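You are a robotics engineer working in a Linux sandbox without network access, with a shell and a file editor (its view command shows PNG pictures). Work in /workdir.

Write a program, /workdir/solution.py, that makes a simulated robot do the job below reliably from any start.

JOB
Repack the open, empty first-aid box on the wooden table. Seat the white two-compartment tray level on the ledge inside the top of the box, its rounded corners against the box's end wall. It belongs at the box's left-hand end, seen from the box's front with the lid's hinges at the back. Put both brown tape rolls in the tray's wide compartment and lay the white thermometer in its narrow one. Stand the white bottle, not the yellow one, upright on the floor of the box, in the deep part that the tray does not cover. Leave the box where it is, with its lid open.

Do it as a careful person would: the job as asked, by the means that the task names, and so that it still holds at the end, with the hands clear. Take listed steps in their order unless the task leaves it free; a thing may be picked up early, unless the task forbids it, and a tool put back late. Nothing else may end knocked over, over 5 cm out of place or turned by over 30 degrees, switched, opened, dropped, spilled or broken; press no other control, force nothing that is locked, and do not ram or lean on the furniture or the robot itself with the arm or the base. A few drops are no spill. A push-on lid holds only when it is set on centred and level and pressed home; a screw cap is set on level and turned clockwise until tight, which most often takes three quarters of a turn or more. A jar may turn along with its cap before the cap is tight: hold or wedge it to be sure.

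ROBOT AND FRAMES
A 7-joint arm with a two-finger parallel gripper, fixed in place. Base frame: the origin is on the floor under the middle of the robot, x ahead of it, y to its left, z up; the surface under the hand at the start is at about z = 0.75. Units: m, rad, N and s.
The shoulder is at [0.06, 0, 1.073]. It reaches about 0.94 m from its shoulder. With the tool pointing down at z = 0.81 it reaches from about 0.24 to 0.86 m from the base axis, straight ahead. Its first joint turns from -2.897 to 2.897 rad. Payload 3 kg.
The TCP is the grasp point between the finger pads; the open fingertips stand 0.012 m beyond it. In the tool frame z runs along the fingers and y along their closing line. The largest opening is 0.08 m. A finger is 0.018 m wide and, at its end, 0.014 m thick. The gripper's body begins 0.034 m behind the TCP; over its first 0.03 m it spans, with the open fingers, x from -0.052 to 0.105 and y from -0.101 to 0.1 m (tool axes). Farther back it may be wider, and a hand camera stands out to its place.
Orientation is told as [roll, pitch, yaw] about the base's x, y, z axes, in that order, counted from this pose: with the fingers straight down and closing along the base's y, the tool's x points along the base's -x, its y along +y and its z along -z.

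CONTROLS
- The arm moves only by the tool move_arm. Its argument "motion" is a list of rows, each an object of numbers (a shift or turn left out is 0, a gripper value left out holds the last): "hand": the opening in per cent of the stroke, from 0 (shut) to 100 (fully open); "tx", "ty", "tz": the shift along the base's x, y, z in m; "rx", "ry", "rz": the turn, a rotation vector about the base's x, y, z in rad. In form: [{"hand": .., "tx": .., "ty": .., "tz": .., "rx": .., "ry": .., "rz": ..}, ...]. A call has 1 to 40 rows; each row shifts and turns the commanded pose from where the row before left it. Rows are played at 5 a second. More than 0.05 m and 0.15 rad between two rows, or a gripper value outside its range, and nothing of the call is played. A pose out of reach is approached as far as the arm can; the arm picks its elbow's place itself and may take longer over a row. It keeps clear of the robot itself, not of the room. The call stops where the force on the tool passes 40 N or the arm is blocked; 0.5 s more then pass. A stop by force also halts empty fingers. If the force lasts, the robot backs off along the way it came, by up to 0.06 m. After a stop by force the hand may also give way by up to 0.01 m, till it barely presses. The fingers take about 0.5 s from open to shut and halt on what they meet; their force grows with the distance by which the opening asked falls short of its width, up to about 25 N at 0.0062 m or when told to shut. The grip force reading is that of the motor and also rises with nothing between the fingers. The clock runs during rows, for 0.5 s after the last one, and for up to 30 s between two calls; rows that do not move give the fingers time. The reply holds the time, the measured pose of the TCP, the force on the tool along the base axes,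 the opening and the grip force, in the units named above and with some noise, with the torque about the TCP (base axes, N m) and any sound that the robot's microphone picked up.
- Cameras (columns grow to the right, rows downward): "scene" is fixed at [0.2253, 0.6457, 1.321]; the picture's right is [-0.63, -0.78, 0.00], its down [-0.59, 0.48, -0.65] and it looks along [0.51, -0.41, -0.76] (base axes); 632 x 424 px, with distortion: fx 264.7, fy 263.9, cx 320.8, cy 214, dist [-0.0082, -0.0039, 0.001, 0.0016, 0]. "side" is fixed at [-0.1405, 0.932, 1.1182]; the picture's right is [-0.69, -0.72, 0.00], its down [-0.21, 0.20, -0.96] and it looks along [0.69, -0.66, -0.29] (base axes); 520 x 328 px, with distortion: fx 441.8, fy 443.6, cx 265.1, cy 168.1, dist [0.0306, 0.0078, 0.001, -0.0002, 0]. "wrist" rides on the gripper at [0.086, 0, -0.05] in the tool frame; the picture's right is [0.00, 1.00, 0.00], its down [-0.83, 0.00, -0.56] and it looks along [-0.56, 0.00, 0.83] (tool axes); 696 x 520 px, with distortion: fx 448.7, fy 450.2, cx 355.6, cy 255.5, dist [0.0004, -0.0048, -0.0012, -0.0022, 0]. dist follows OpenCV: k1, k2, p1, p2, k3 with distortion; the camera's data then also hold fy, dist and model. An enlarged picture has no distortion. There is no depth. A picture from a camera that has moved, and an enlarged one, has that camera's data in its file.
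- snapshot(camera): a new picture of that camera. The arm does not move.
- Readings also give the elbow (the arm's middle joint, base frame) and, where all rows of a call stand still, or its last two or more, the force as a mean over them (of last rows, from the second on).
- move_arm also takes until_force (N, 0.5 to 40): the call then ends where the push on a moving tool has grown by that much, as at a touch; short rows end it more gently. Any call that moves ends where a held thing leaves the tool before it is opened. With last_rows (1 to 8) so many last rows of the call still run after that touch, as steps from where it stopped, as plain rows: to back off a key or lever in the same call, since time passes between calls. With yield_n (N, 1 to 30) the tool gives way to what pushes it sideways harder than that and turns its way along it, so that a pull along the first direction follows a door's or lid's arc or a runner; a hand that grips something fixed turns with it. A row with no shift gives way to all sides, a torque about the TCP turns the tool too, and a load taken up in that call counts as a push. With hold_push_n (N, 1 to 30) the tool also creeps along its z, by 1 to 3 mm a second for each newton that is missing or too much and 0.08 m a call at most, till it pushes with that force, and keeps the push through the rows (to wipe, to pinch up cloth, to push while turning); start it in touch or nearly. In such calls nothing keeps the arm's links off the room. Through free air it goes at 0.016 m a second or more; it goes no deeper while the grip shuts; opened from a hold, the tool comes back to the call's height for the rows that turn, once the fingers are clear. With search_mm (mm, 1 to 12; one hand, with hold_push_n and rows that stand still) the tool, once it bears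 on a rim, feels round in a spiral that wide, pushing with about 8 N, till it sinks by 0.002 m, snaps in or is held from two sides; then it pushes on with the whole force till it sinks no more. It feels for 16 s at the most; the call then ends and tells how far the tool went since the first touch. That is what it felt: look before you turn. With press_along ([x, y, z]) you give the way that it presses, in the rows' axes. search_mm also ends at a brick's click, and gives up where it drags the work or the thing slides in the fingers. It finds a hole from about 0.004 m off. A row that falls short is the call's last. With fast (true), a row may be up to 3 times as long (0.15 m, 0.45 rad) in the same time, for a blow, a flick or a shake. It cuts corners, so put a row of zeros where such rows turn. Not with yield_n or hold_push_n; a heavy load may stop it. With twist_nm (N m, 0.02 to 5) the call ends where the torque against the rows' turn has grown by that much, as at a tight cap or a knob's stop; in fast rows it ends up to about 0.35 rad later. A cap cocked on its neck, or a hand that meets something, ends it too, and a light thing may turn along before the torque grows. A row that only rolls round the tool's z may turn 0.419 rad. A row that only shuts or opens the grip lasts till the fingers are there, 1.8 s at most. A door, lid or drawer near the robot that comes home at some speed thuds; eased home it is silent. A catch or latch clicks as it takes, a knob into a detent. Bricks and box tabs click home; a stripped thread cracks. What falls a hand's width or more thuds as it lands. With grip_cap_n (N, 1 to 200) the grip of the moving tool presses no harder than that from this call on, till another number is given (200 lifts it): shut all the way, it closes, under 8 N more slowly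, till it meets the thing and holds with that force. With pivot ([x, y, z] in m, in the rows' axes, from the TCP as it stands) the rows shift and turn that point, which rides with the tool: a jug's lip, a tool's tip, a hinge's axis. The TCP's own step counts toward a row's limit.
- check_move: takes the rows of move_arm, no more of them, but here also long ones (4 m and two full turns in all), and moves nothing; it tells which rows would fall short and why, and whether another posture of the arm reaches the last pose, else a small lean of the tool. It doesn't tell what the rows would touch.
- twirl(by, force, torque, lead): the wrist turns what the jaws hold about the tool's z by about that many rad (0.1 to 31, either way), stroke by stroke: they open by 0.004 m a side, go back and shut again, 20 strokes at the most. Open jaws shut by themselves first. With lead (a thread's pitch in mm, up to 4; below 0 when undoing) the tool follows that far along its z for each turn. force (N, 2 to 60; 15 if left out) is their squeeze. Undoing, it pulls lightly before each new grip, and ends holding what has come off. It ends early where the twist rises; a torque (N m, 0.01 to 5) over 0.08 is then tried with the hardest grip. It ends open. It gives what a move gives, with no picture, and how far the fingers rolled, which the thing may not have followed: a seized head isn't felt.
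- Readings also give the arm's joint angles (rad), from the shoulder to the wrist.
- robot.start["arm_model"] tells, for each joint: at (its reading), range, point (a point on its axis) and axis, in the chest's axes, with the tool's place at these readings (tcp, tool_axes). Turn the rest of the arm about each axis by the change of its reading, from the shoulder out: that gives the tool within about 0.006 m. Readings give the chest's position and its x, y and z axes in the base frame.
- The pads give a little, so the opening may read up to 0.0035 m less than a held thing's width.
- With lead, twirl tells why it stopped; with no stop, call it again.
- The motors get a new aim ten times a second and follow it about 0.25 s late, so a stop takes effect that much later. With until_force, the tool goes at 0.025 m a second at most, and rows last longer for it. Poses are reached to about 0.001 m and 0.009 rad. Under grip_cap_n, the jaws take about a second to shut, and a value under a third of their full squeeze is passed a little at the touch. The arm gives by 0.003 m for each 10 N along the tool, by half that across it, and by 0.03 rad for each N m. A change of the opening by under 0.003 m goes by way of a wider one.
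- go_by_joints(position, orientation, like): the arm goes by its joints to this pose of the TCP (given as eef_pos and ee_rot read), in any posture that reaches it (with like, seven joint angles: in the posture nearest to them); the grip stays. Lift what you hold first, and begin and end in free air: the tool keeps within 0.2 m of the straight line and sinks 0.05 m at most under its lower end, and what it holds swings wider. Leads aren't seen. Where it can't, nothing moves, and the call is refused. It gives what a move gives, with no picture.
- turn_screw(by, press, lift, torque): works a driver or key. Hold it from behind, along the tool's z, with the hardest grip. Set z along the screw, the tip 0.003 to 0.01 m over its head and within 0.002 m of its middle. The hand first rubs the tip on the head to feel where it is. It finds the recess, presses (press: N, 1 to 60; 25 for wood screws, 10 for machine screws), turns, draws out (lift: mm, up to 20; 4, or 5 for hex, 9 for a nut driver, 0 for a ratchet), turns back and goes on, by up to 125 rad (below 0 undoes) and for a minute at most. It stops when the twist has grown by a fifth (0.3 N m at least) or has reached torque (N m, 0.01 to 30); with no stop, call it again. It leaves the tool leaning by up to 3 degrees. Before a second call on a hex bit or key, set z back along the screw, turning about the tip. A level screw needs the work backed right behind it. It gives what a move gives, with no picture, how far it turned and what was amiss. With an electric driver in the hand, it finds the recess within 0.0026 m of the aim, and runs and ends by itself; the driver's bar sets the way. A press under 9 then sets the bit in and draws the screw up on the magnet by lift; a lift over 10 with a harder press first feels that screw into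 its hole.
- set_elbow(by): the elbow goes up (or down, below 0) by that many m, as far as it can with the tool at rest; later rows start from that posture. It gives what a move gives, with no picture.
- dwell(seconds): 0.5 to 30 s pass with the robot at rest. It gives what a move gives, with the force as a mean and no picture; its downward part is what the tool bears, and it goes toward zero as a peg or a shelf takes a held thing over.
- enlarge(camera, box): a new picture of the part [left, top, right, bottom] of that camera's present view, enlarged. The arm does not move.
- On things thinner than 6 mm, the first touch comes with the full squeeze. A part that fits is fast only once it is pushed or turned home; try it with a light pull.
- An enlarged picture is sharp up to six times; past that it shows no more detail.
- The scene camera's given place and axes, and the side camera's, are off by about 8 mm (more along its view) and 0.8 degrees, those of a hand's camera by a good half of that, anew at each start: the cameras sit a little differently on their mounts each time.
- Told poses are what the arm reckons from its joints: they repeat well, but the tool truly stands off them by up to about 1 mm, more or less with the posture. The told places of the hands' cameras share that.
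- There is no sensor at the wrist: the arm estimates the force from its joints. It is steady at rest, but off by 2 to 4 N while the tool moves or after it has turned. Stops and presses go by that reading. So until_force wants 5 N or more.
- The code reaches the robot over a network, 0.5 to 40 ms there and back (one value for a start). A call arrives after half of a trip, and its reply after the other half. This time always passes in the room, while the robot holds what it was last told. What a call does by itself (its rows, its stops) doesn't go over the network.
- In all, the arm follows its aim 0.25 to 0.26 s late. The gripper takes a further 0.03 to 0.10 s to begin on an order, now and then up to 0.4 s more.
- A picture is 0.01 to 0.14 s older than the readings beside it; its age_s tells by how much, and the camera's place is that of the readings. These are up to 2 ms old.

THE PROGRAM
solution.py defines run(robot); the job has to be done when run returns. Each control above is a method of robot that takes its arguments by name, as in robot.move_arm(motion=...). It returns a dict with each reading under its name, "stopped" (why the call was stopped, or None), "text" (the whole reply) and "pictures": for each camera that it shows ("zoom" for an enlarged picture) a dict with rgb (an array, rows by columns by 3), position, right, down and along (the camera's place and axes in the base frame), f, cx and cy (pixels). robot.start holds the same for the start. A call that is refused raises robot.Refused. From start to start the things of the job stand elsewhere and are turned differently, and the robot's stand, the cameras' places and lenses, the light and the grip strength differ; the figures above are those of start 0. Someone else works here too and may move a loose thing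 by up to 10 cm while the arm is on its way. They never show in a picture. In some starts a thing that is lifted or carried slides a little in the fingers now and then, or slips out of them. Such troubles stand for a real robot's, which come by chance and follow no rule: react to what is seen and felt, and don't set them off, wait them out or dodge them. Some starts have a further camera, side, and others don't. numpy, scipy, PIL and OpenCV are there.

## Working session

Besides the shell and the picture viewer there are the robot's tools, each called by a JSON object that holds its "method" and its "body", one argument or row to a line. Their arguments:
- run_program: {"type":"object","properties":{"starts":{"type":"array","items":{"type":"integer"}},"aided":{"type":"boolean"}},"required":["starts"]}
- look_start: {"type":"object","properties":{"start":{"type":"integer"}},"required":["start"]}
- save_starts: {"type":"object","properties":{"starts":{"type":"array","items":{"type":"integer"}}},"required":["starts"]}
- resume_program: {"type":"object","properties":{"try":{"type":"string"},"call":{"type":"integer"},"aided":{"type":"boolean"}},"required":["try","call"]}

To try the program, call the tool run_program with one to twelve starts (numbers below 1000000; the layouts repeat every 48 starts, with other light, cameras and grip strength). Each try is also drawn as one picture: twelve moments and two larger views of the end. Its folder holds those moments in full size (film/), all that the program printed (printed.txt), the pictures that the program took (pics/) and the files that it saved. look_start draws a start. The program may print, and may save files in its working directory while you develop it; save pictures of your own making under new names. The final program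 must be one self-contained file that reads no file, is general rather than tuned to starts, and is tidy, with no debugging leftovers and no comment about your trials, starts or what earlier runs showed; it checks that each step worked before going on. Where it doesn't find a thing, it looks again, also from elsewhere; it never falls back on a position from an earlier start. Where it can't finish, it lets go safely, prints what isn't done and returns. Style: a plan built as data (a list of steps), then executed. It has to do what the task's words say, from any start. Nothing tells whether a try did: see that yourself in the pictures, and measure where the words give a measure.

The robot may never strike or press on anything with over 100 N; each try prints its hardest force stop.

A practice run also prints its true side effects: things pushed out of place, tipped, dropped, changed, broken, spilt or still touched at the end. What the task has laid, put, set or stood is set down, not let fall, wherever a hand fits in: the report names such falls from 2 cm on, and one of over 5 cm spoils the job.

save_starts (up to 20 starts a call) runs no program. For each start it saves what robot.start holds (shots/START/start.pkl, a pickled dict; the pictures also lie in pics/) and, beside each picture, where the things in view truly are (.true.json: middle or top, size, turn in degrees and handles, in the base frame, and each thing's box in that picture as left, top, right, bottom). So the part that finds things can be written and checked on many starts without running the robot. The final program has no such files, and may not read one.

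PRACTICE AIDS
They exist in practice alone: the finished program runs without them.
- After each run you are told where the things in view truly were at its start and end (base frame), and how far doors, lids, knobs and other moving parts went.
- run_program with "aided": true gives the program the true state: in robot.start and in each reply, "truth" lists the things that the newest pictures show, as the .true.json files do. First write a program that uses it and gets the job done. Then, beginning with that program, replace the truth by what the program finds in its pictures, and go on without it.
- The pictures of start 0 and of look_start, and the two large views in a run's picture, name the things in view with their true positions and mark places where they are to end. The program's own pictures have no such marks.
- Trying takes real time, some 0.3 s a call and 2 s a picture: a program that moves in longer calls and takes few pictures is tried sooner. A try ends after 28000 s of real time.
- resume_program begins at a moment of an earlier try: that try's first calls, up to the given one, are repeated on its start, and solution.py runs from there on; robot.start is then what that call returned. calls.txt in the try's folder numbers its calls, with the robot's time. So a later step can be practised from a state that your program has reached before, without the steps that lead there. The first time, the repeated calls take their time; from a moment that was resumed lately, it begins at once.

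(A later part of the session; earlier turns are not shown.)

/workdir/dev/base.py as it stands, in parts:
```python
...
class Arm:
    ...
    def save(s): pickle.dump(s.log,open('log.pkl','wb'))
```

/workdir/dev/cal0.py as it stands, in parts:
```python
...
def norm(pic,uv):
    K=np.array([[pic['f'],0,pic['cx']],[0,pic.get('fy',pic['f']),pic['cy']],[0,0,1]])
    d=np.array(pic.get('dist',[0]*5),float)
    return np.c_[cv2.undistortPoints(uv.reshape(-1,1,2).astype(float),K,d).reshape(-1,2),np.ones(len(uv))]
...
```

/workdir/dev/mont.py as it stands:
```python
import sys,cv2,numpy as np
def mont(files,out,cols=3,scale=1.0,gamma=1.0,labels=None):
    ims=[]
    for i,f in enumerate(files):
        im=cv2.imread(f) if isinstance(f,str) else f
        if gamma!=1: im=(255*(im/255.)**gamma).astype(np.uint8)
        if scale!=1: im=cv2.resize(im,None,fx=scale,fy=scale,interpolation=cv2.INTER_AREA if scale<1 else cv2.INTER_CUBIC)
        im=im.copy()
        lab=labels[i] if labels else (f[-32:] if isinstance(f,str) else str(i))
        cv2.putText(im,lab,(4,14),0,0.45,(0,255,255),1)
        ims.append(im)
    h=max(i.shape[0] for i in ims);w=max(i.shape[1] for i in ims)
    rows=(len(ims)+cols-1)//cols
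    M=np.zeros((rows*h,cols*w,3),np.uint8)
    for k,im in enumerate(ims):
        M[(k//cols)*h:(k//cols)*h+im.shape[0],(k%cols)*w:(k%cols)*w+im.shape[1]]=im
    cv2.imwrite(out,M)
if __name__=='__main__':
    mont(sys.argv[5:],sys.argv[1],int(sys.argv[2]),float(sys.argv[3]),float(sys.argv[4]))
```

```bash
cd /workdir; python3 - <<'E'
import pickle,sys,cv2,numpy as np
sys.path.insert(0,'dev')
from mont import mont
ims=[]
for n in range(36):
    s=pickle.load(open(f'shots/{n}/start.pkl','rb'))
    rgb=s['pictures']['wrist']['rgb'].astype(np.float32)
    b=cv2.GaussianBlur(rgb,(0,0),1.0)+4
    l=np.log(b)
    y=(l[...,0]+l[...,1])/2-l[...,2]; r=l[...,0]-l[...,1]
    tab=(y>0.35); wh=(y<0.15)&(b.mean(2)>np.percentile(b.mean(2),85))
    g=rgb.mean(2); noise=np.median(abs(g-cv2.blur(g,(3,3))))
    print(n,'table',np.median(rgb[tab],0),np.percentile(y[tab],[5,50,95]).round(2),np.percentile(r[tab],[5,50,95]).round(2),'white',np.median(rgb[wh],0),np.median(y[wh]).round(2),np.median(r[wh]).round(2),'noise',noise.round(2))
    if n in (2,4,16,20,21,25):
        ims.append(cv2.applyColorMap(np.clip((y+.4)/1.6*255,0,255).astype(np.uint8),cv2.COLORMAP_TURBO))
        ims.append(cv2.applyColorMap(np.clip((r+.4)/1.0*255,0,255).astype(np.uint8),cv2.COLORMAP_TURBO))
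mont(ims,'view/a.png',4,0.7)
E
```

```text
0 table [72. 68. 36.] [0.46 0.6  0.68] [0.03 0.05 0.08] white [ 98. 109. 118.] -0.13 -0.1 noise 0.52
1 table [79. 71. 38.] [0.43 0.68 0.77] [0.06 0.1  0.12] white [110. 117. 119.] -0.05 -0.06 noise 0.67
2 table [61. 60. 32.] [0.41 0.57 0.66] [0.   0.02 0.05] white [104. 120. 132.] -0.16 -0.13 noise 0.41
3 table [56. 55. 30.] [0.45 0.56 0.64] [-0.01  0.02  0.04] white [75. 86. 98.] -0.19 -0.14 noise 0.93
4 table [75. 73. 40.] [0.47 0.56 0.64] [0.   0.02 0.04] white [106. 121. 132.] -0.15 -0.13 noise 0.52
5 table [72. 70. 38.] [0.4  0.58 0.67] [0.01 0.03 0.06] white [ 85.  97. 106.] -0.13 -0.13 noise 0.67
6 table [81. 72. 38.] [0.48 0.65 0.72] [0.09 0.11 0.13] white [ 95.  98. 101.] -0.07 -0.05 noise 0.37
7 table [70. 65. 32.] [0.47 0.69 0.79] [0.04 0.07 0.1 ] white [106. 116. 118.] -0.05 -0.08 noise 0.7
8 table [97. 91. 50.] [0.43 0.6  0.68] [0.03 0.06 0.09] white [154. 168. 179.] -0.1 -0.08 noise 1.26
9 table [79. 71. 36.] [0.48 0.66 0.77] [0.06 0.1  0.13] white [108. 115. 119.] -0.07 -0.06 noise 1.22
10 table [79. 74. 39.] [0.46 0.6  0.68] [0.04 0.07 0.09] white [134. 146. 158.] -0.12 -0.08 noise 0.7
11 table [78. 83. 47.] [0.39 0.5  0.56] [-0.08 -0.06 -0.04] white [ 88. 108. 118.] -0.21 -0.2 noise 0.96
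12 table [76. 77. 43.] [0.4  0.52 0.6 ] [-0.04 -0.01  0.02] white [104. 123. 138.] -0.19 -0.16 noise 1.22
13 table [65. 63. 33.] [0.52 0.59 0.66] [0.01 0.03 0.05] white [110. 126. 137.] -0.16 -0.13 noise 0.52
14 table [65. 61. 33.] [0.46 0.6  0.68] [0.03 0.05 0.08] white [ 87.  97. 105.] -0.13 -0.1 noise 0.44
15 table [77. 72. 38.] [0.43 0.62 0.71] [0.02 0.05 0.08] white [116. 128. 136.] -0.1 -0.1 noise 0.59
16 table [69. 68. 38.] [0.44 0.55 0.63] [-0.01  0.01  0.03] white [ 99. 115. 126.] -0.17 -0.14 noise 0.59
17 table [77. 77. 44.] [0.39 0.54 0.61] [-0.02 -0.    0.02] white [102. 119. 127.] -0.16 -0.15 noise 0.41
18 table [57. 56. 30.] [0.46 0.6  0.69] [-0.    0.02  0.04] white [ 84.  97. 104.] -0.14 -0.13 noise 0.59
19 table [60. 57. 31.] [0.41 0.59 0.69] [0.02 0.05 0.07] white [74. 83. 91.] -0.14 -0.11 noise 0.85
20 table [77. 72. 41.] [0.38 0.58 0.71] [0.03 0.06 0.09] white [111. 122. 132.] -0.12 -0.09 noise 1.3
21 table [82. 79. 42.] [0.41 0.61 0.69] [0.01 0.04 0.06] white [103. 115. 122.] -0.12 -0.11 noise 0.7
22 table [63. 60. 32.] [0.52 0.6  0.67] [0.02 0.04 0.06] white [ 86.  97. 105.] -0.14 -0.12 noise 0.52
23 table [96. 91. 51.] [0.39 0.59 0.65] [0.03 0.05 0.08] white [111. 121. 129.] -0.11 -0.08 noise 1.19
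24 table [76. 72. 40.] [0.42 0.57 0.64] [0.03 0.05 0.07] white [101. 113. 124.] -0.15 -0.1 noise 0.56
25 table [76. 70. 40.] [0.38 0.58 0.71] [0.05 0.08 0.11] white [105. 113. 120.] -0.1 -0.07 noise 0.52
26 table [94. 91. 53.] [0.38 0.54 0.61] [0.01 0.03 0.05] white [141. 158. 173.] -0.16 -0.11 noise 0.48
27 table [86. 86. 49.] [0.37 0.51 0.62] [-0.03  0.01  0.04] white [131. 150. 165.] -0.16 -0.14 noise 1.26
28 table [63. 61. 33.] [0.41 0.59 0.7 ] [0.01 0.04 0.07] white [ 81.  91. 100.] -0.13 -0.12 noise 1.26
29 table [63. 63. 35.] [0.4  0.53 0.62] [-0.04 -0.01  0.02] white [ 84.  96. 101.] -0.18 -0.15 noise 1.22
30 table [70. 65. 34.] [0.53 0.64 0.72] [0.04 0.07 0.1 ] white [ 95. 104. 110.] -0.1 -0.09 noise 1.15
31 table [77. 73. 42.] [0.46 0.55 0.62] [0.03 0.05 0.07] white [ 98. 109. 123.] -0.18 -0.11 noise 0.52
32 table [71. 70. 38.] [0.41 0.55 0.62] [-0.01  0.01  0.03] white [104. 119. 132.] -0.17 -0.14 noise 0.48
33 table [82. 75. 41.] [0.43 0.59 0.68] [0.06 0.08 0.11] white [114. 121. 132.] -0.12 -0.07 noise 0.63
34 table [73. 74. 42.] [0.4  0.52 0.59] [-0.03 -0.02  0.01] white [113. 134. 149.] -0.18 -0.16 noise 0.67
35 table [69. 67. 37.] [0.46 0.55 0.62] [0.01 0.03 0.05] white [ 98. 112. 126.] -0.18 -0.13 noise 0.67
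```

View /workdir/view/a.png

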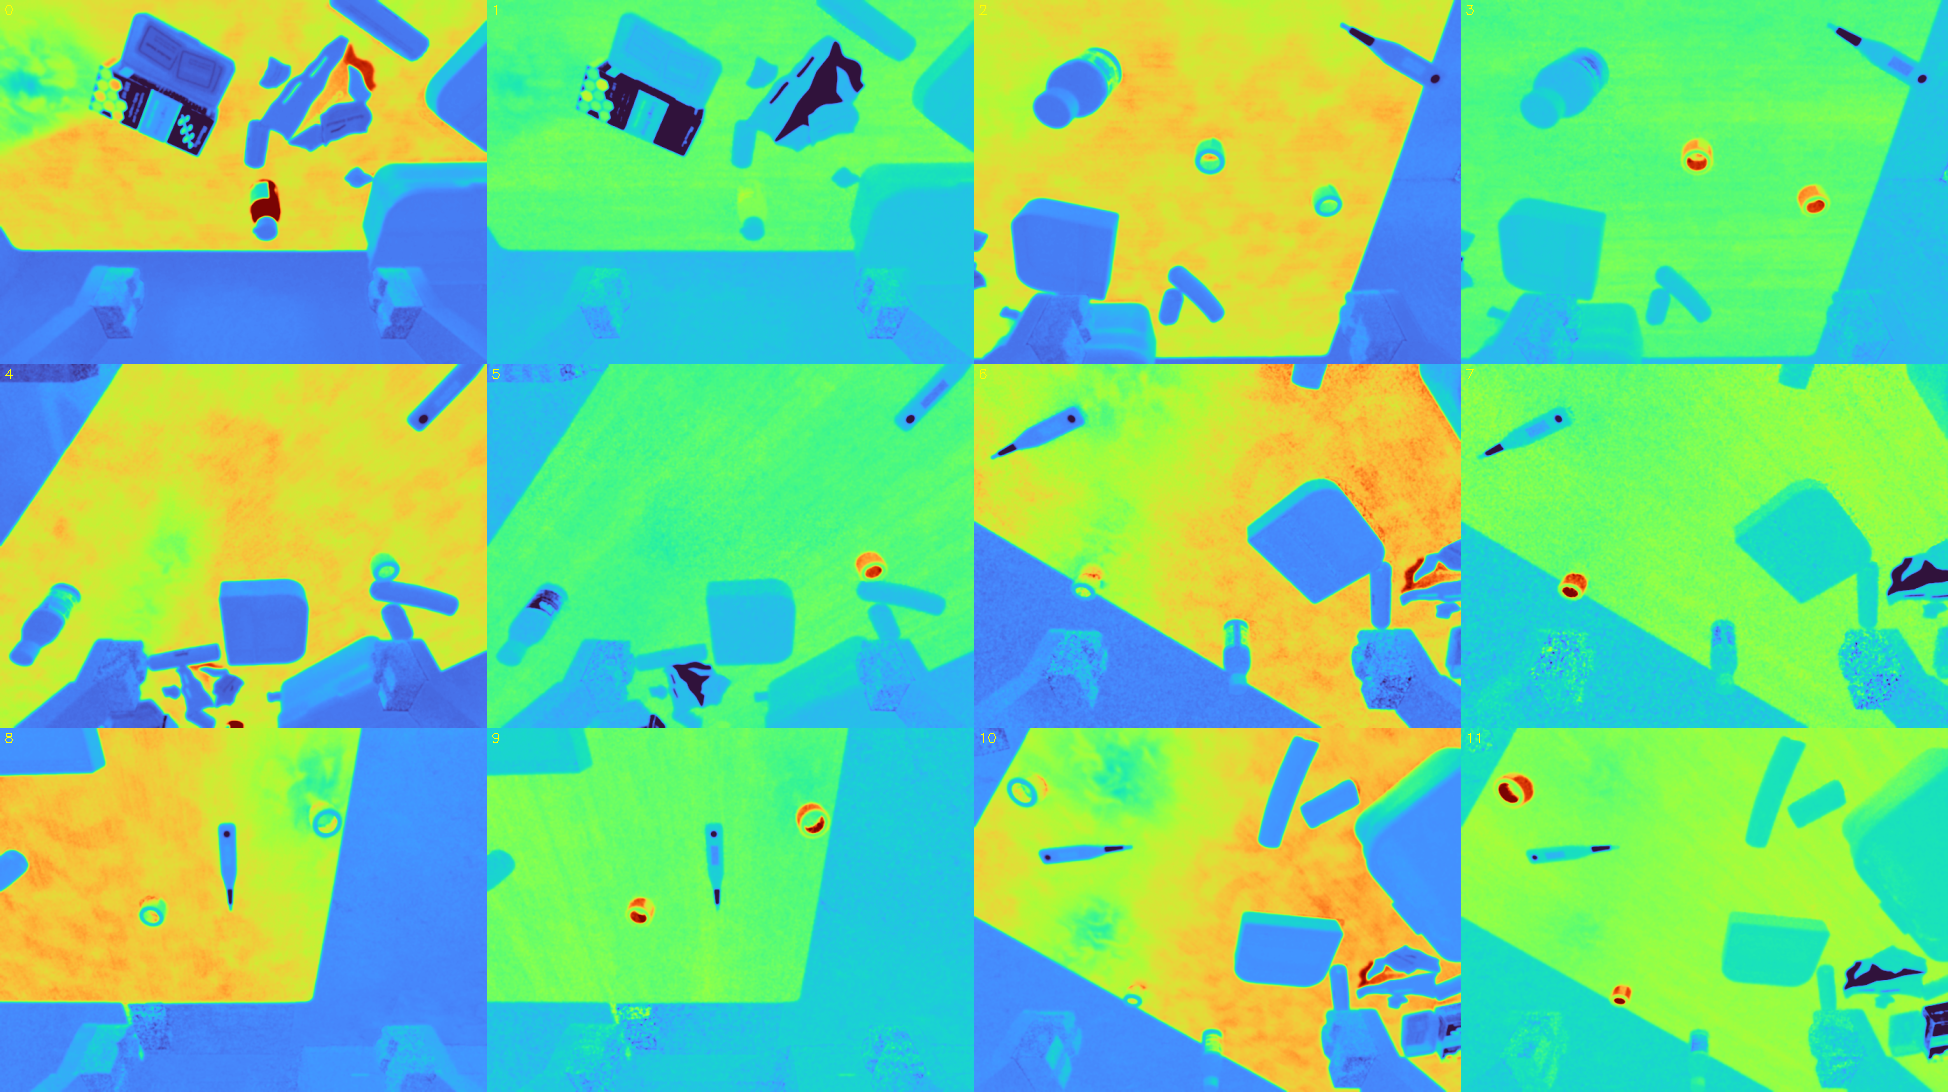

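```bash
cd /workdir; cat > dev/shape.py <<'E'
import pickle,sys,cv2,numpy as np,time
sys.path.insert(0,'/workdir/dev')
from mont import mont
from scipy.spatial.transform import Rotation as Rot
from scipy.optimize import least_squares
from scipy.ndimage import map_coordinates
class V:
    def __init__(s,pic):
        s.pic=pic; s.rgb=pic['rgb']; l=np.log(cv2.GaussianBlur(s.rgb.astype(np.float32),(0,0),0.8)+4)
        s.y=(l[...,0]+l[...,1])/2-l[...,2]; s.r=l[...,0]-l[...,1]; s.l=l.mean(2)
        s.A=np.c_[pic['right'],pic['down'],pic['along']]; s.P=pic['position']
        s.f=np.array([pic['f'],pic.get('fy',pic['f'])]); s.c=np.array([pic['cx'],pic['cy']]); s.d=pic.get('dist',np.zeros(5))
    def cam(s,he): return s.A@Rot.from_rotvec(he[3:]).as_matrix(), s.P+s.A@he[:3]
    def proj(s,X,he):
        A,P=s.cam(he); q=(X-P)@A; x,y=q[:,0]/q[:,2],q[:,1]/q[:,2]; r=x*x+y*y; k1,k2,p1,p2,k3=s.d
        k=1+k1*r+k2*r*r
        return np.c_[x*k+2*p1*x*y+p2*(r+2*x*x),y*k+p1*(r+2*y*y)+2*p2*x*y]*s.f+s.c
def rrect(x0,x1,y,r0,r1,z,n=8):
    P=[]
    for cx,cy,r,a in ((x1-r1,y-r1,r1,0),(x0+r0,y-r0,r0,90),(x0+r0,-y+r0,r0,180),(x1-r1,-y+r1,r1,270)):
        t=np.radians(a+np.linspace(0,90,n)); P.append(np.c_[cx+r*np.cos(t),cy+r*np.sin(t),np.full(n,z)])
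    return np.vstack(P)
def place(X,p): 
    c,s=np.cos(p[2]),np.sin(p[2]); return X@np.array([[c,s,0],[-s,c,0],[0,0,1]])+[p[0],p[1],p[3]]
def outline(v,parts,he,step=5):
    out=[];U=[v.proj(P,he).astype(np.float32) for P in parts]
    H=[cv2.convexHull(u,returnPoints=False,clockwise=False)[:,0] for u in U]
    o=0
    for k,(u,h) in enumerate(zip(U,H)):
        c=u.mean(0)
        for a,b in zip(h,np.roll(h,-1)):
            e=u[b]-u[a];l=np.linalg.norm(e)
            if l<.5: continue
            n=np.array([e[1],-e[0]])/l
            if n@(u[a]-c)<0:n=-n
            m=max(1,int(l/step))
            for t in (np.arange(m)+.5)/m:
                p=u[a]+t*e
                if not(8<p[0]<v.y.shape[1]-8 and 8<p[1]<v.y.shape[0]-8): continue
                if any(cv2.pointPolygonTest(U[j][H[j]],(float(p[0]),float(p[1])),True)>-2 for j in range(len(U)) if j!=k): continue
                out.append((o+a,o+b,t,*p,*n))
        o+=len(u)
    return np.array(out).reshape(-1,7)
def search(v,O,w,ch=None,th=.07):
    s=np.arange(-w-2,w+2.1,.5); p=O[:,None,3:5]+s[None,:,None]*O[:,None,5:7]
    pr=map_coordinates(v.y if ch is None else ch,[p[...,1],p[...,0]],order=1,mode='nearest')
    g=(pr[:,4:]-pr[:,:-4])/2; ss=s[2:-2]
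    i=np.clip(g.argmax(1),1,g.shape[1]-2); k=np.arange(len(g))
    a,b,c=g[k,i-1],g[k,i],g[k,i+1]
    off=ss[i]+.5*np.clip((a-c)/(2*(a-2*b+c)-1e-9),-1,1)
    return O[:,3:5]+off[:,None]*O[:,5:7], b>th
def draw(v,curves,he,gamma=.6,scale=1,closed=True):
    im=np.ascontiguousarray((255*(v.rgb[:,:,::-1]/255.)**gamma).astype(np.uint8))
    if scale!=1: im=cv2.resize(im,None,fx=scale,fy=scale,interpolation=cv2.INTER_CUBIC)
    for k,C in enumerate(curves):
        u=(v.proj(C,he)+.5)*scale-.5
        cv2.polylines(im,[(u*16).round().astype(np.int32)],closed,[(0,0,255),(0,255,0),(255,0,0),(255,0,255),(0,200,255)][k%5],1,cv2.LINE_AA,4)
    return im
def tray(s):
    hx,hy,r0,r1,h,t=s
    return [np.vstack([rrect(-hx,hx,hy,r0,r1,h),rrect(-hx+t,hx-t,hy-t,r0-t,max(r1-t,.001),0)])]
def box(s):
    a,b,r,h,h2,a2,b2,r2,h3,a3,b3,r3,a4,b4,r4,lx,ly,lz=s
    return [np.vstack([rrect(-a,a,b,r,r,h),rrect(-a,a,b,r,r,h2)]),
      np.vstack([rrect(-a2-.002,a2+.002,b2+.002,r2,r2,h2),rrect(-a2,a2,b2,r2,r2,h3)]),
      np.vstack([rrect(-a3,a3,b3,r3,r3,h3),rrect(-a4,a4,b4,r4,r4,0)]),
      np.array([[x,y,z] for x in(-lx,lx) for y in (-b+.002,-ly) for z in (lz,lz-.005)])]
if __name__=='__main__':
    L=pickle.load(open('runs/005_start0/log.pkl','rb'))
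    views={t:[V(l['pic']) for l in L if l['tag']==t+'_z'] for t in ('tray','box')}
    x0=np.r_[np.load('dev/he.npy'),.509,.246,np.radians(-72),.75,.778,.239,np.radians(-89),.75,
      .063,.078,.032,.004,.033,.002, .128,.088,.036,.101,.095,.121,.081,.03,.062,.115,.075,.025,.108,.068,.02,.028,.096,.098]
    def model(x): return {'tray':[place(P,x[6:10]) for P in tray(x[14:20])],'box':[place(P,x[10:14]) for P in box(x[20:])]}
    sig=np.r_[[.01]*3,[.02]*3,.01,.01,.1,.00001,.01,.01,.1,.00001,[.004]*(len(x0)-14)]
    x=x0.copy()
    for w in (14,10,6,4,3,3):
        M=model(x); obs=[]
        for t in views:
            for v in views[t]:
                O=outline(v,M[t],x[:6]); q,ok=search(v,O,w); obs.append((t,v,O[ok],q[ok]))
        def res(x):
            M=model(x);R=[]
            for t,v,O,q in obs:
                X=np.vstack(M[t]); X=X[O[:,0].astype(int)]*(1-O[:,2:3])+X[O[:,1].astype(int)]*O[:,2:3]
                R.append(((v.proj(X,x[:6])-q)*O[:,5:7]).sum(1))
            return np.r_[np.concatenate(R),(x-x0)/sig]
        r=least_squares(res,x,loss='cauchy',f_scale=max(1,w/4),x_scale=sig); x=r.x
        print(w,len(r.fun),np.median(abs(r.fun)).round(2),(x[:3]*1000).round(2),np.degrees(x[3:6]).round(2))
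    np.set_printoptions(suppress=True,precision=4,linewidth=200)
    print(x[6:10],np.degrees(x[8]),x[10:14],np.degrees(x[12]));print(x[14:20]);print(x[20:])
    np.save('dev/x.npy',x);M=model(x)
    mont([draw(v,[P[:len(P)//2] for P in M[t]]+[P[len(P)//2:] for P in M[t]],x[:6]) for t in views for v in views[t]][3:],'view/a.png',3,.95)
E
python3 dev/shape.py
```

```text
14 2501 0.4 [ -0.42   1.13 -14.66] [-0.13 -0.01 -0.15]
10 2476 0.37 [ -0.38   0.77 -14.46] [-0.2  -0.02 -0.14]
6 2484 0.24 [ -0.37   1.27 -12.17] [-0.02 -0.03 -0.12]
4 2459 0.24 [ -0.22   1.11 -12.04] [-0.05 -0.07 -0.1 ]
3 2459 0.24 [ -0.23   1.11 -12.03] [-0.05 -0.07 -0.1 ]
3 2458 0.24 [ -0.23   1.11 -12.03] [-0.05 -0.07 -0.1 ]
[ 0.51    0.2459 -1.2524  0.752 ] -71.75859377889292 [ 0.7782  0.2385 -1.5553  0.75  ] -89.11171292766453
[0.0638 0.0792 0.0333 0.005  0.0318 0.0003]
[0.1292 0.089  0.0423 0.0997 0.092  0.121  0.0811 0.0301 0.0637 0.1149 0.0763 0.0245 0.1151 0.0691 0.0291 0.0306 0.094  0.0952]
```

View /workdir/view/a.png

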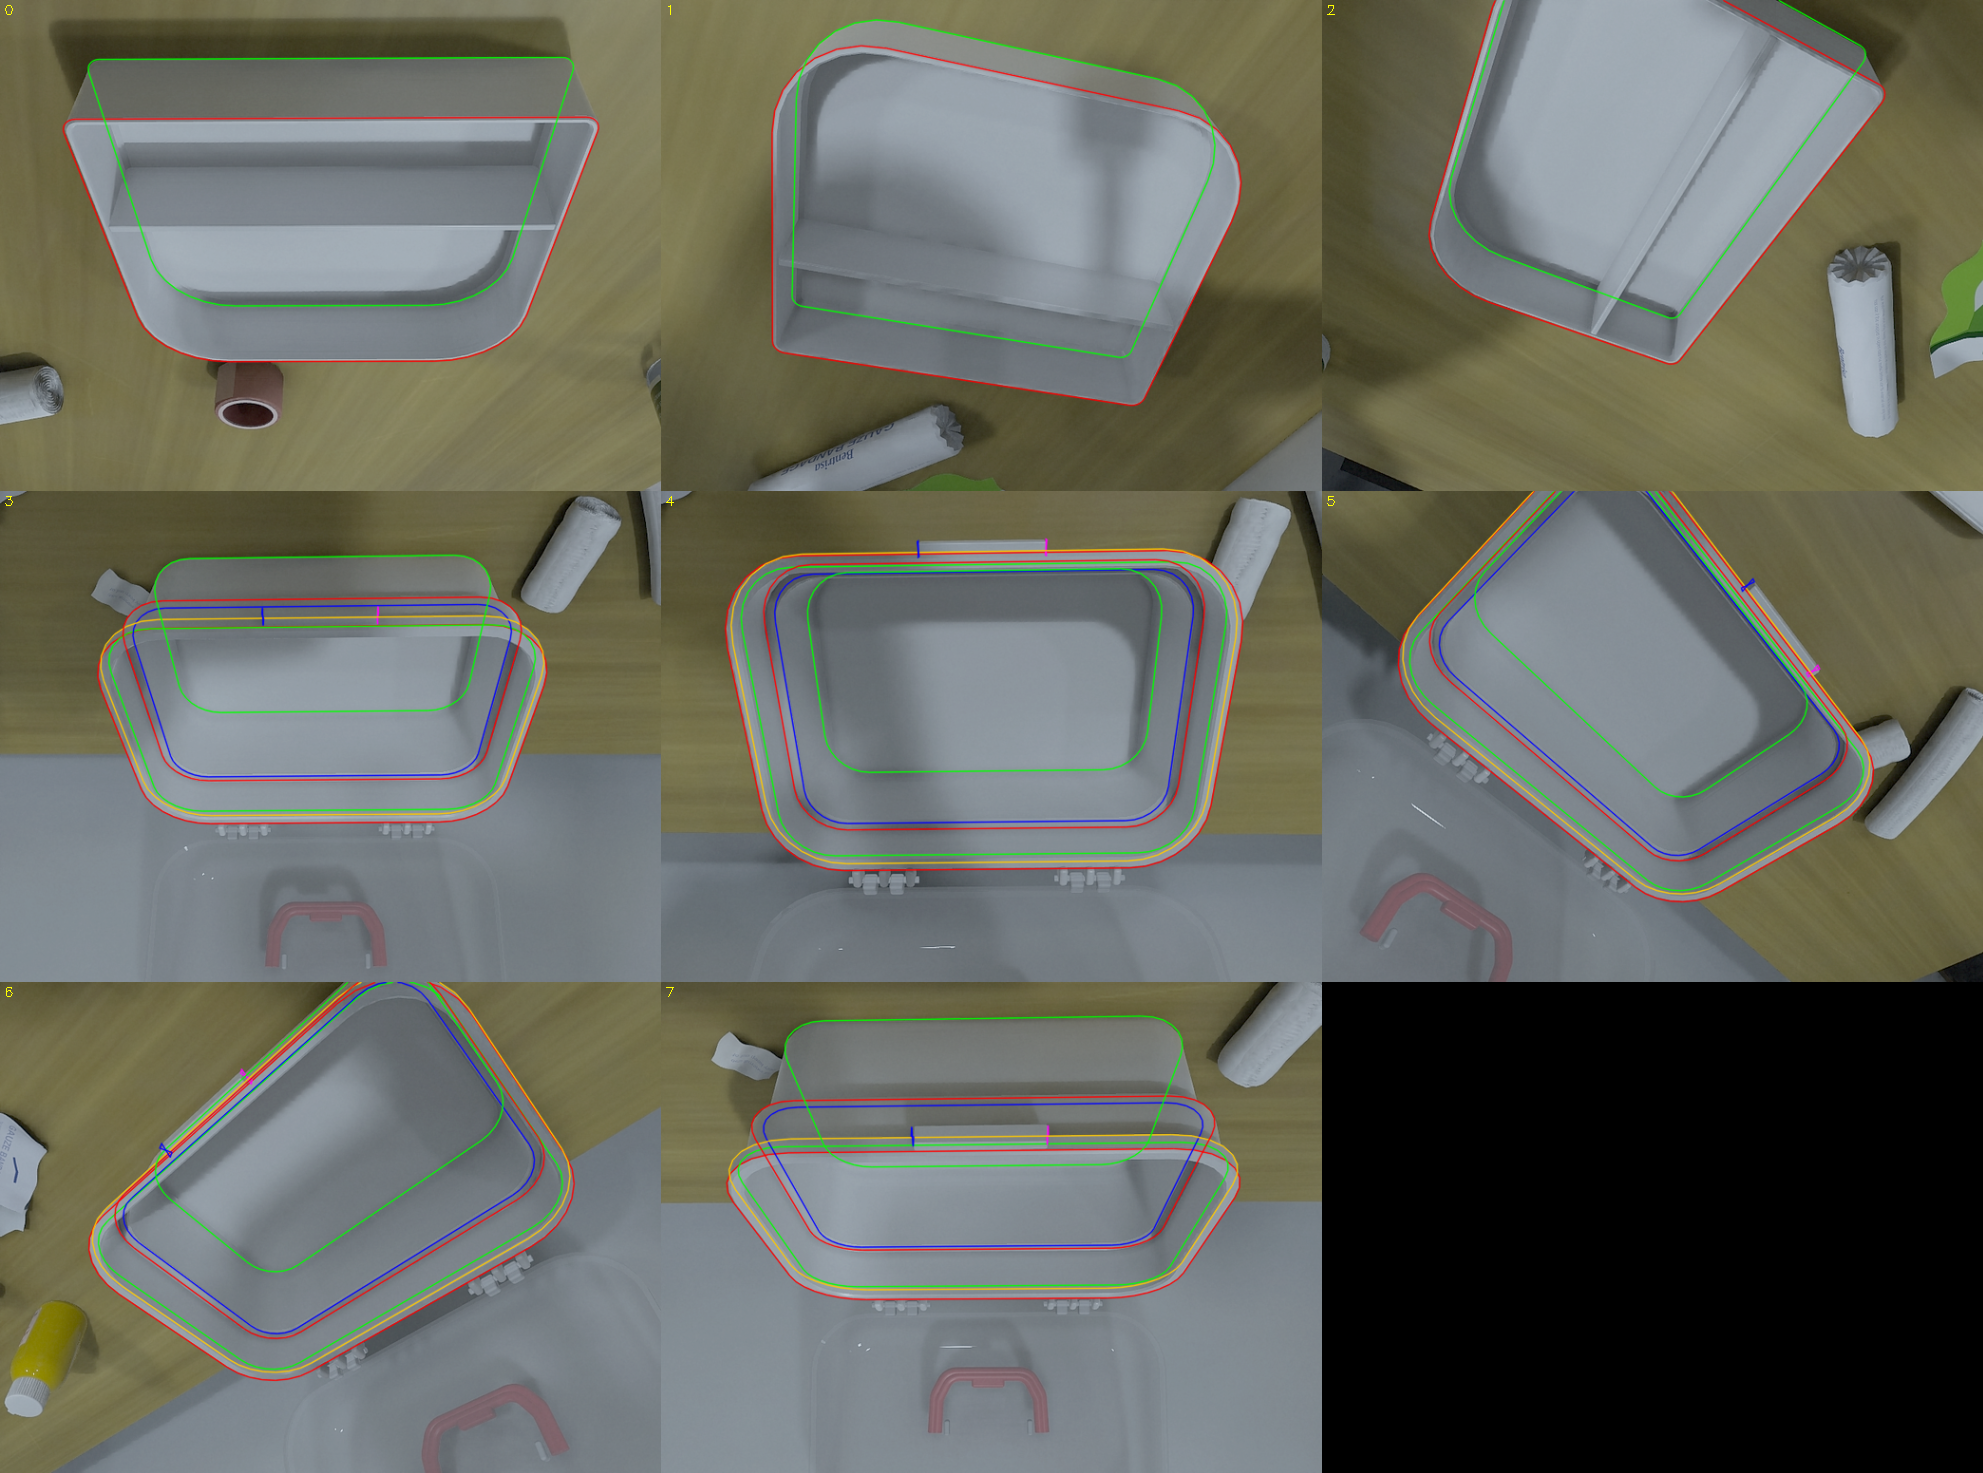

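```bash
cd /workdir; cat > dev/shape2.py <<'E'
from shape import *
L=pickle.load(open('runs/005_start0/log.pkl','rb'))
views={t:[V(l['pic']) for l in L if l['tag']==t+'_z'] for t in ('tray','box')}
x0=np.r_[np.load('dev/x.npy'),0]; x0[9]=x0[13]=.75; x0[14:16]=.063,.078; x0[20]=.128; x0[2]=-.01
fixed=[9,13,14,15,20]; free=[i for i in range(len(x0)) if i not in fixed]
def model(x): return {'tray':[place(P,x[6:10]) for P in tray(x[14:20])],'box':[place(P,x[10:14]) for P in box(x[20:-1])]}
sig=np.r_[[.01]*3,[.02]*3,.01,.01,.1,.00001,.01,.01,.1,.00001,[.004]*(len(x0)-15),2]
x=x0.copy()
for w in (10,6,4,3,3):
    M=model(x); obs=[]
    for t in views:
        for v in views[t]:
            O=outline(v,M[t],x[:6]); q,ok=search(v,O,w); obs.append((t,v,O[ok],q[ok]))
    def res(xf):
        x=x0.copy(); x[free]=xf
        M=model(x);R=[]
        for t,v,O,q in obs:
            X=np.vstack(M[t]); X=X[O[:,0].astype(int)]*(1-O[:,2:3])+X[O[:,1].astype(int)]*O[:,2:3]
            R.append(((v.proj(X,x[:6])-q)*O[:,5:7]).sum(1)+x[-1])
        return np.r_[np.concatenate(R),(x-x0)/sig]
    r=least_squares(res,x[free],loss='cauchy',f_scale=max(1,w/4),x_scale=sig[free]); x[free]=r.x
    print(w,len(r.fun),np.median(abs(r.fun)).round(2),(x[:3]*1000).round(2),np.degrees(x[3:6]).round(2))
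np.set_printoptions(suppress=True,precision=4,linewidth=200)
print(x[6:10],np.degrees(x[8]),x[10:14],np.degrees(x[12]));print(x[14:20]);print(x[20:])
np.save('dev/x2.npy',x)
E
cat > dev/rect.py <<'E'
from shape import *
def rect(v,he,pose,z,ext,res=.00025,grid=.01,stretch=True):
    xs=np.arange(ext[0],ext[1],res);ys=np.arange(ext[3],ext[2],-res)
    X,Y=np.meshgrid(xs,ys); P=place(np.c_[X.ravel(),Y.ravel(),np.full(X.size,z)],pose)
    u=v.proj(P,he).astype(np.float32).reshape(*X.shape,2)
    im=cv2.remap(np.ascontiguousarray(v.rgb[:,:,::-1]),u[...,0],u[...,1],cv2.INTER_CUBIC).astype(np.float32)
    lo,hi=np.percentile(im[im>0],[2,99.8]); im=np.clip((im-lo)/(hi-lo)*255,0,255).astype(np.uint8)
    for g in np.arange(-.3,.3,grid):
        i=int(round((g-ext[0])/res)); j=int(round((ext[3]-g)/res))
        if 0<=i<im.shape[1]: cv2.line(im,(i,0),(i,12),(0,0,255)); cv2.putText(im,str(int(round(g*1000))),(i-8,24),0,.32,(0,0,255)); im[::8,i]=(0,0,255)
        if 0<=j<im.shape[0]: cv2.line(im,(0,j),(12,j),(0,0,255)); cv2.putText(im,str(int(round(g*1000))),(14,j+4),0,.32,(0,0,255)); im[j,::8]=(0,0,255)
    return im
E
PYTHONPATH=dev python3 dev/shape2.py; PYTHONPATH=dev python3 - <<'E'
from rect import *
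L=pickle.load(open('runs/005_start0/log.pkl','rb')); x=np.load('dev/x2.npy')
ims=[rect(V(L[15]['pic']),x[:6],x[10:14],x[23],(-.14,.14,-.1,.11),.0003),rect(V(L[15]['pic']),x[:6],x[10:14],.064,(-.14,.14,-.1,.11),.0003),
rect(V(L[1]['pic']),x[:6],x[6:10],x[18],(-.07,.07,-.085,.085),.00024),rect(V(L[25]['pic']),x[:6],[.465,.655,np.radians(10),.75],.011,(-.075,.075,-.03,.03),.00016)]
im=rect(V(L[27]['pic']),x[:6],[.465,.655,np.radians(10),.75],.011,(-.075,.075,-.02,.02),.00016)
ims[3]=np.vstack([ims[3],im])
mont(ims,'view/a.png',2)
E
```

```text
Traceback (most recent call last):
  File "/workdir/dev/shape2.py", line 1, in <module>
    from shape import *
  File "/workdir/dev/shape.py", line 1, in <module>
    import pickle,sys,cv2,numpy as np,time
ModuleNotFoundError: No module named 'cv2'
Traceback (most recent call last):
  File "<stdin>", line 1, in <module>
  File "/workdir/dev/rect.py", line 1, in <module>
    from shape import *
  File "/workdir/dev/shape.py", line 1, in <module>
    import pickle,sys,cv2,numpy as np,time
ModuleNotFoundError: No module named 'cv2'
```

View /workdir/view/a.png

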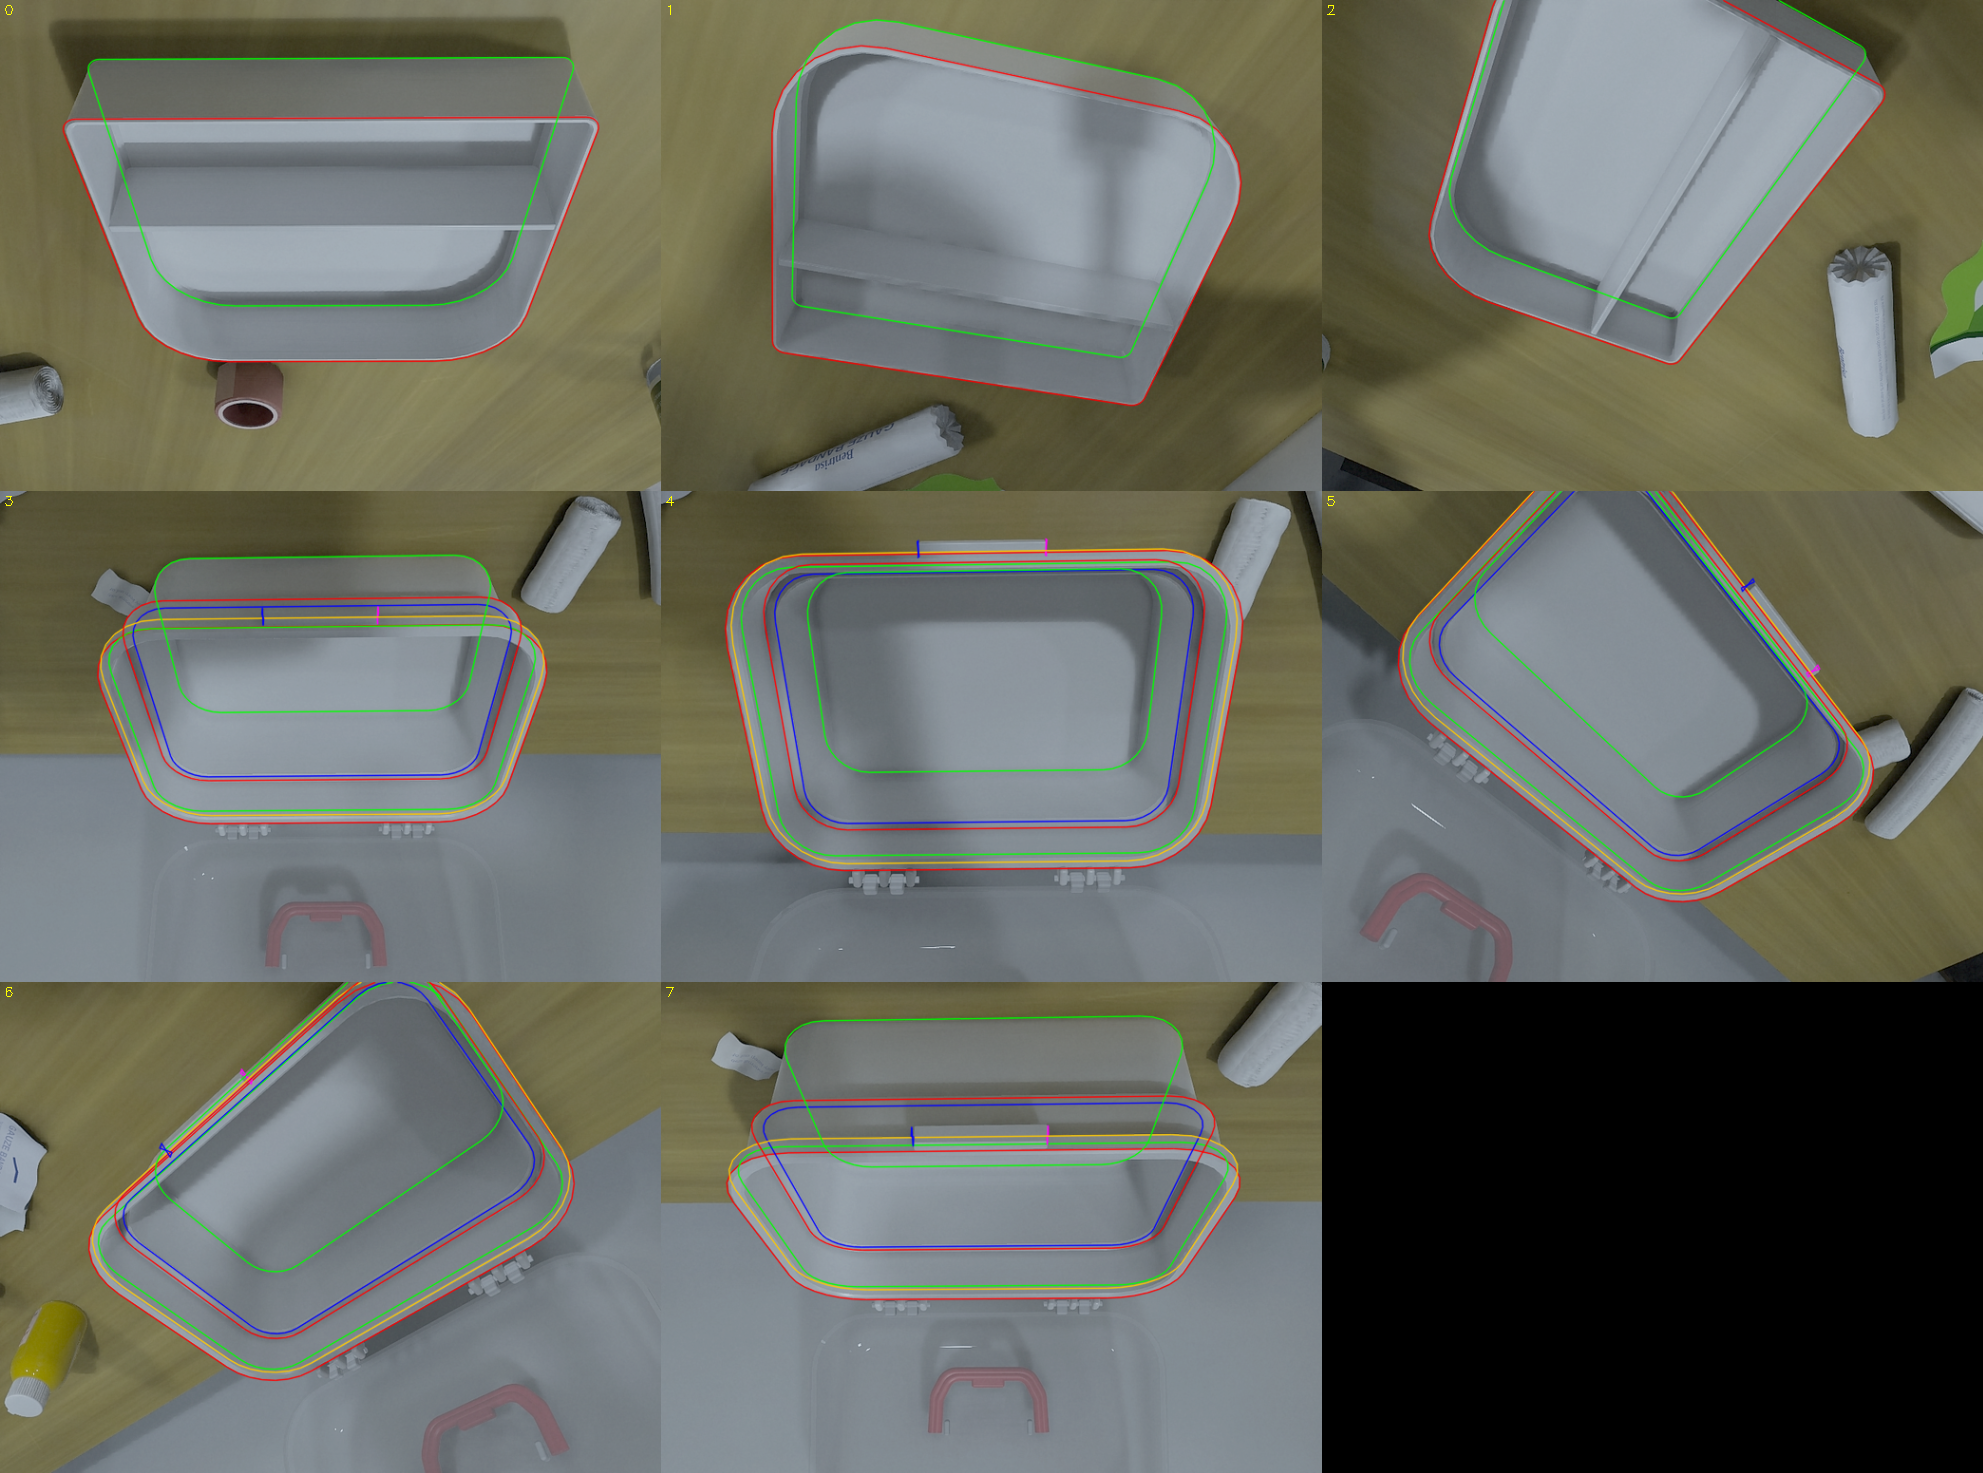

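```bash
cd /workdir; python3 dev/shape2.py; cat > dev/t.py <<'E'
from rect import *
L=pickle.load(open('runs/005_start0/log.pkl','rb')); x=np.load('dev/x2.npy')
ims=[rect(V(L[15]['pic']),x[:6],x[10:14],x[23],(-.14,.14,-.1,.11),.0003),rect(V(L[15]['pic']),x[:6],x[10:14],.064,(-.14,.14,-.1,.11),.0003),
rect(V(L[1]['pic']),x[:6],x[6:10],x[18],(-.07,.07,-.085,.085),.00024),rect(V(L[25]['pic']),x[:6],[.465,.655,np.radians(10),.75],.011,(-.075,.075,-.03,.03),.00016)]
im=rect(V(L[27]['pic']),x[:6],[.465,.655,np.radians(10),.75],.011,(-.075,.075,-.02,.02),.00016)
ims[3]=np.vstack([ims[3],im])
mont(ims,'view/a.png',2)
E
python3 dev/t.py
```

```text
10 2438 0.36 [-0.52 -0.32 -9.68] [-0.27  0.02 -0.22]
6 2475 0.35 [-0.32 -0.27 -9.81] [-0.27 -0.04 -0.18]
4 2480 0.34 [-0.31 -0.24 -9.8 ] [-0.27 -0.05 -0.14]
3 2479 0.34 [-0.35 -0.23 -9.79] [-0.26 -0.04 -0.14]
3 2480 0.34 [-0.35 -0.23 -9.79] [-0.26 -0.04 -0.14]
[ 0.51    0.246  -1.2519  0.75  ] -71.72673286028167 [ 0.7783  0.2385 -1.5543  0.75  ] -89.05745701570984
[0.063  0.078  0.0322 0.0036 0.0337 0.0009]
[0.128  0.088  0.0417 0.1    0.0919 0.1203 0.0802 0.0304 0.0638 0.1134 0.0767 0.0245 0.1146 0.0674 0.0294 0.0301 0.093  0.0951 0.5691]
```

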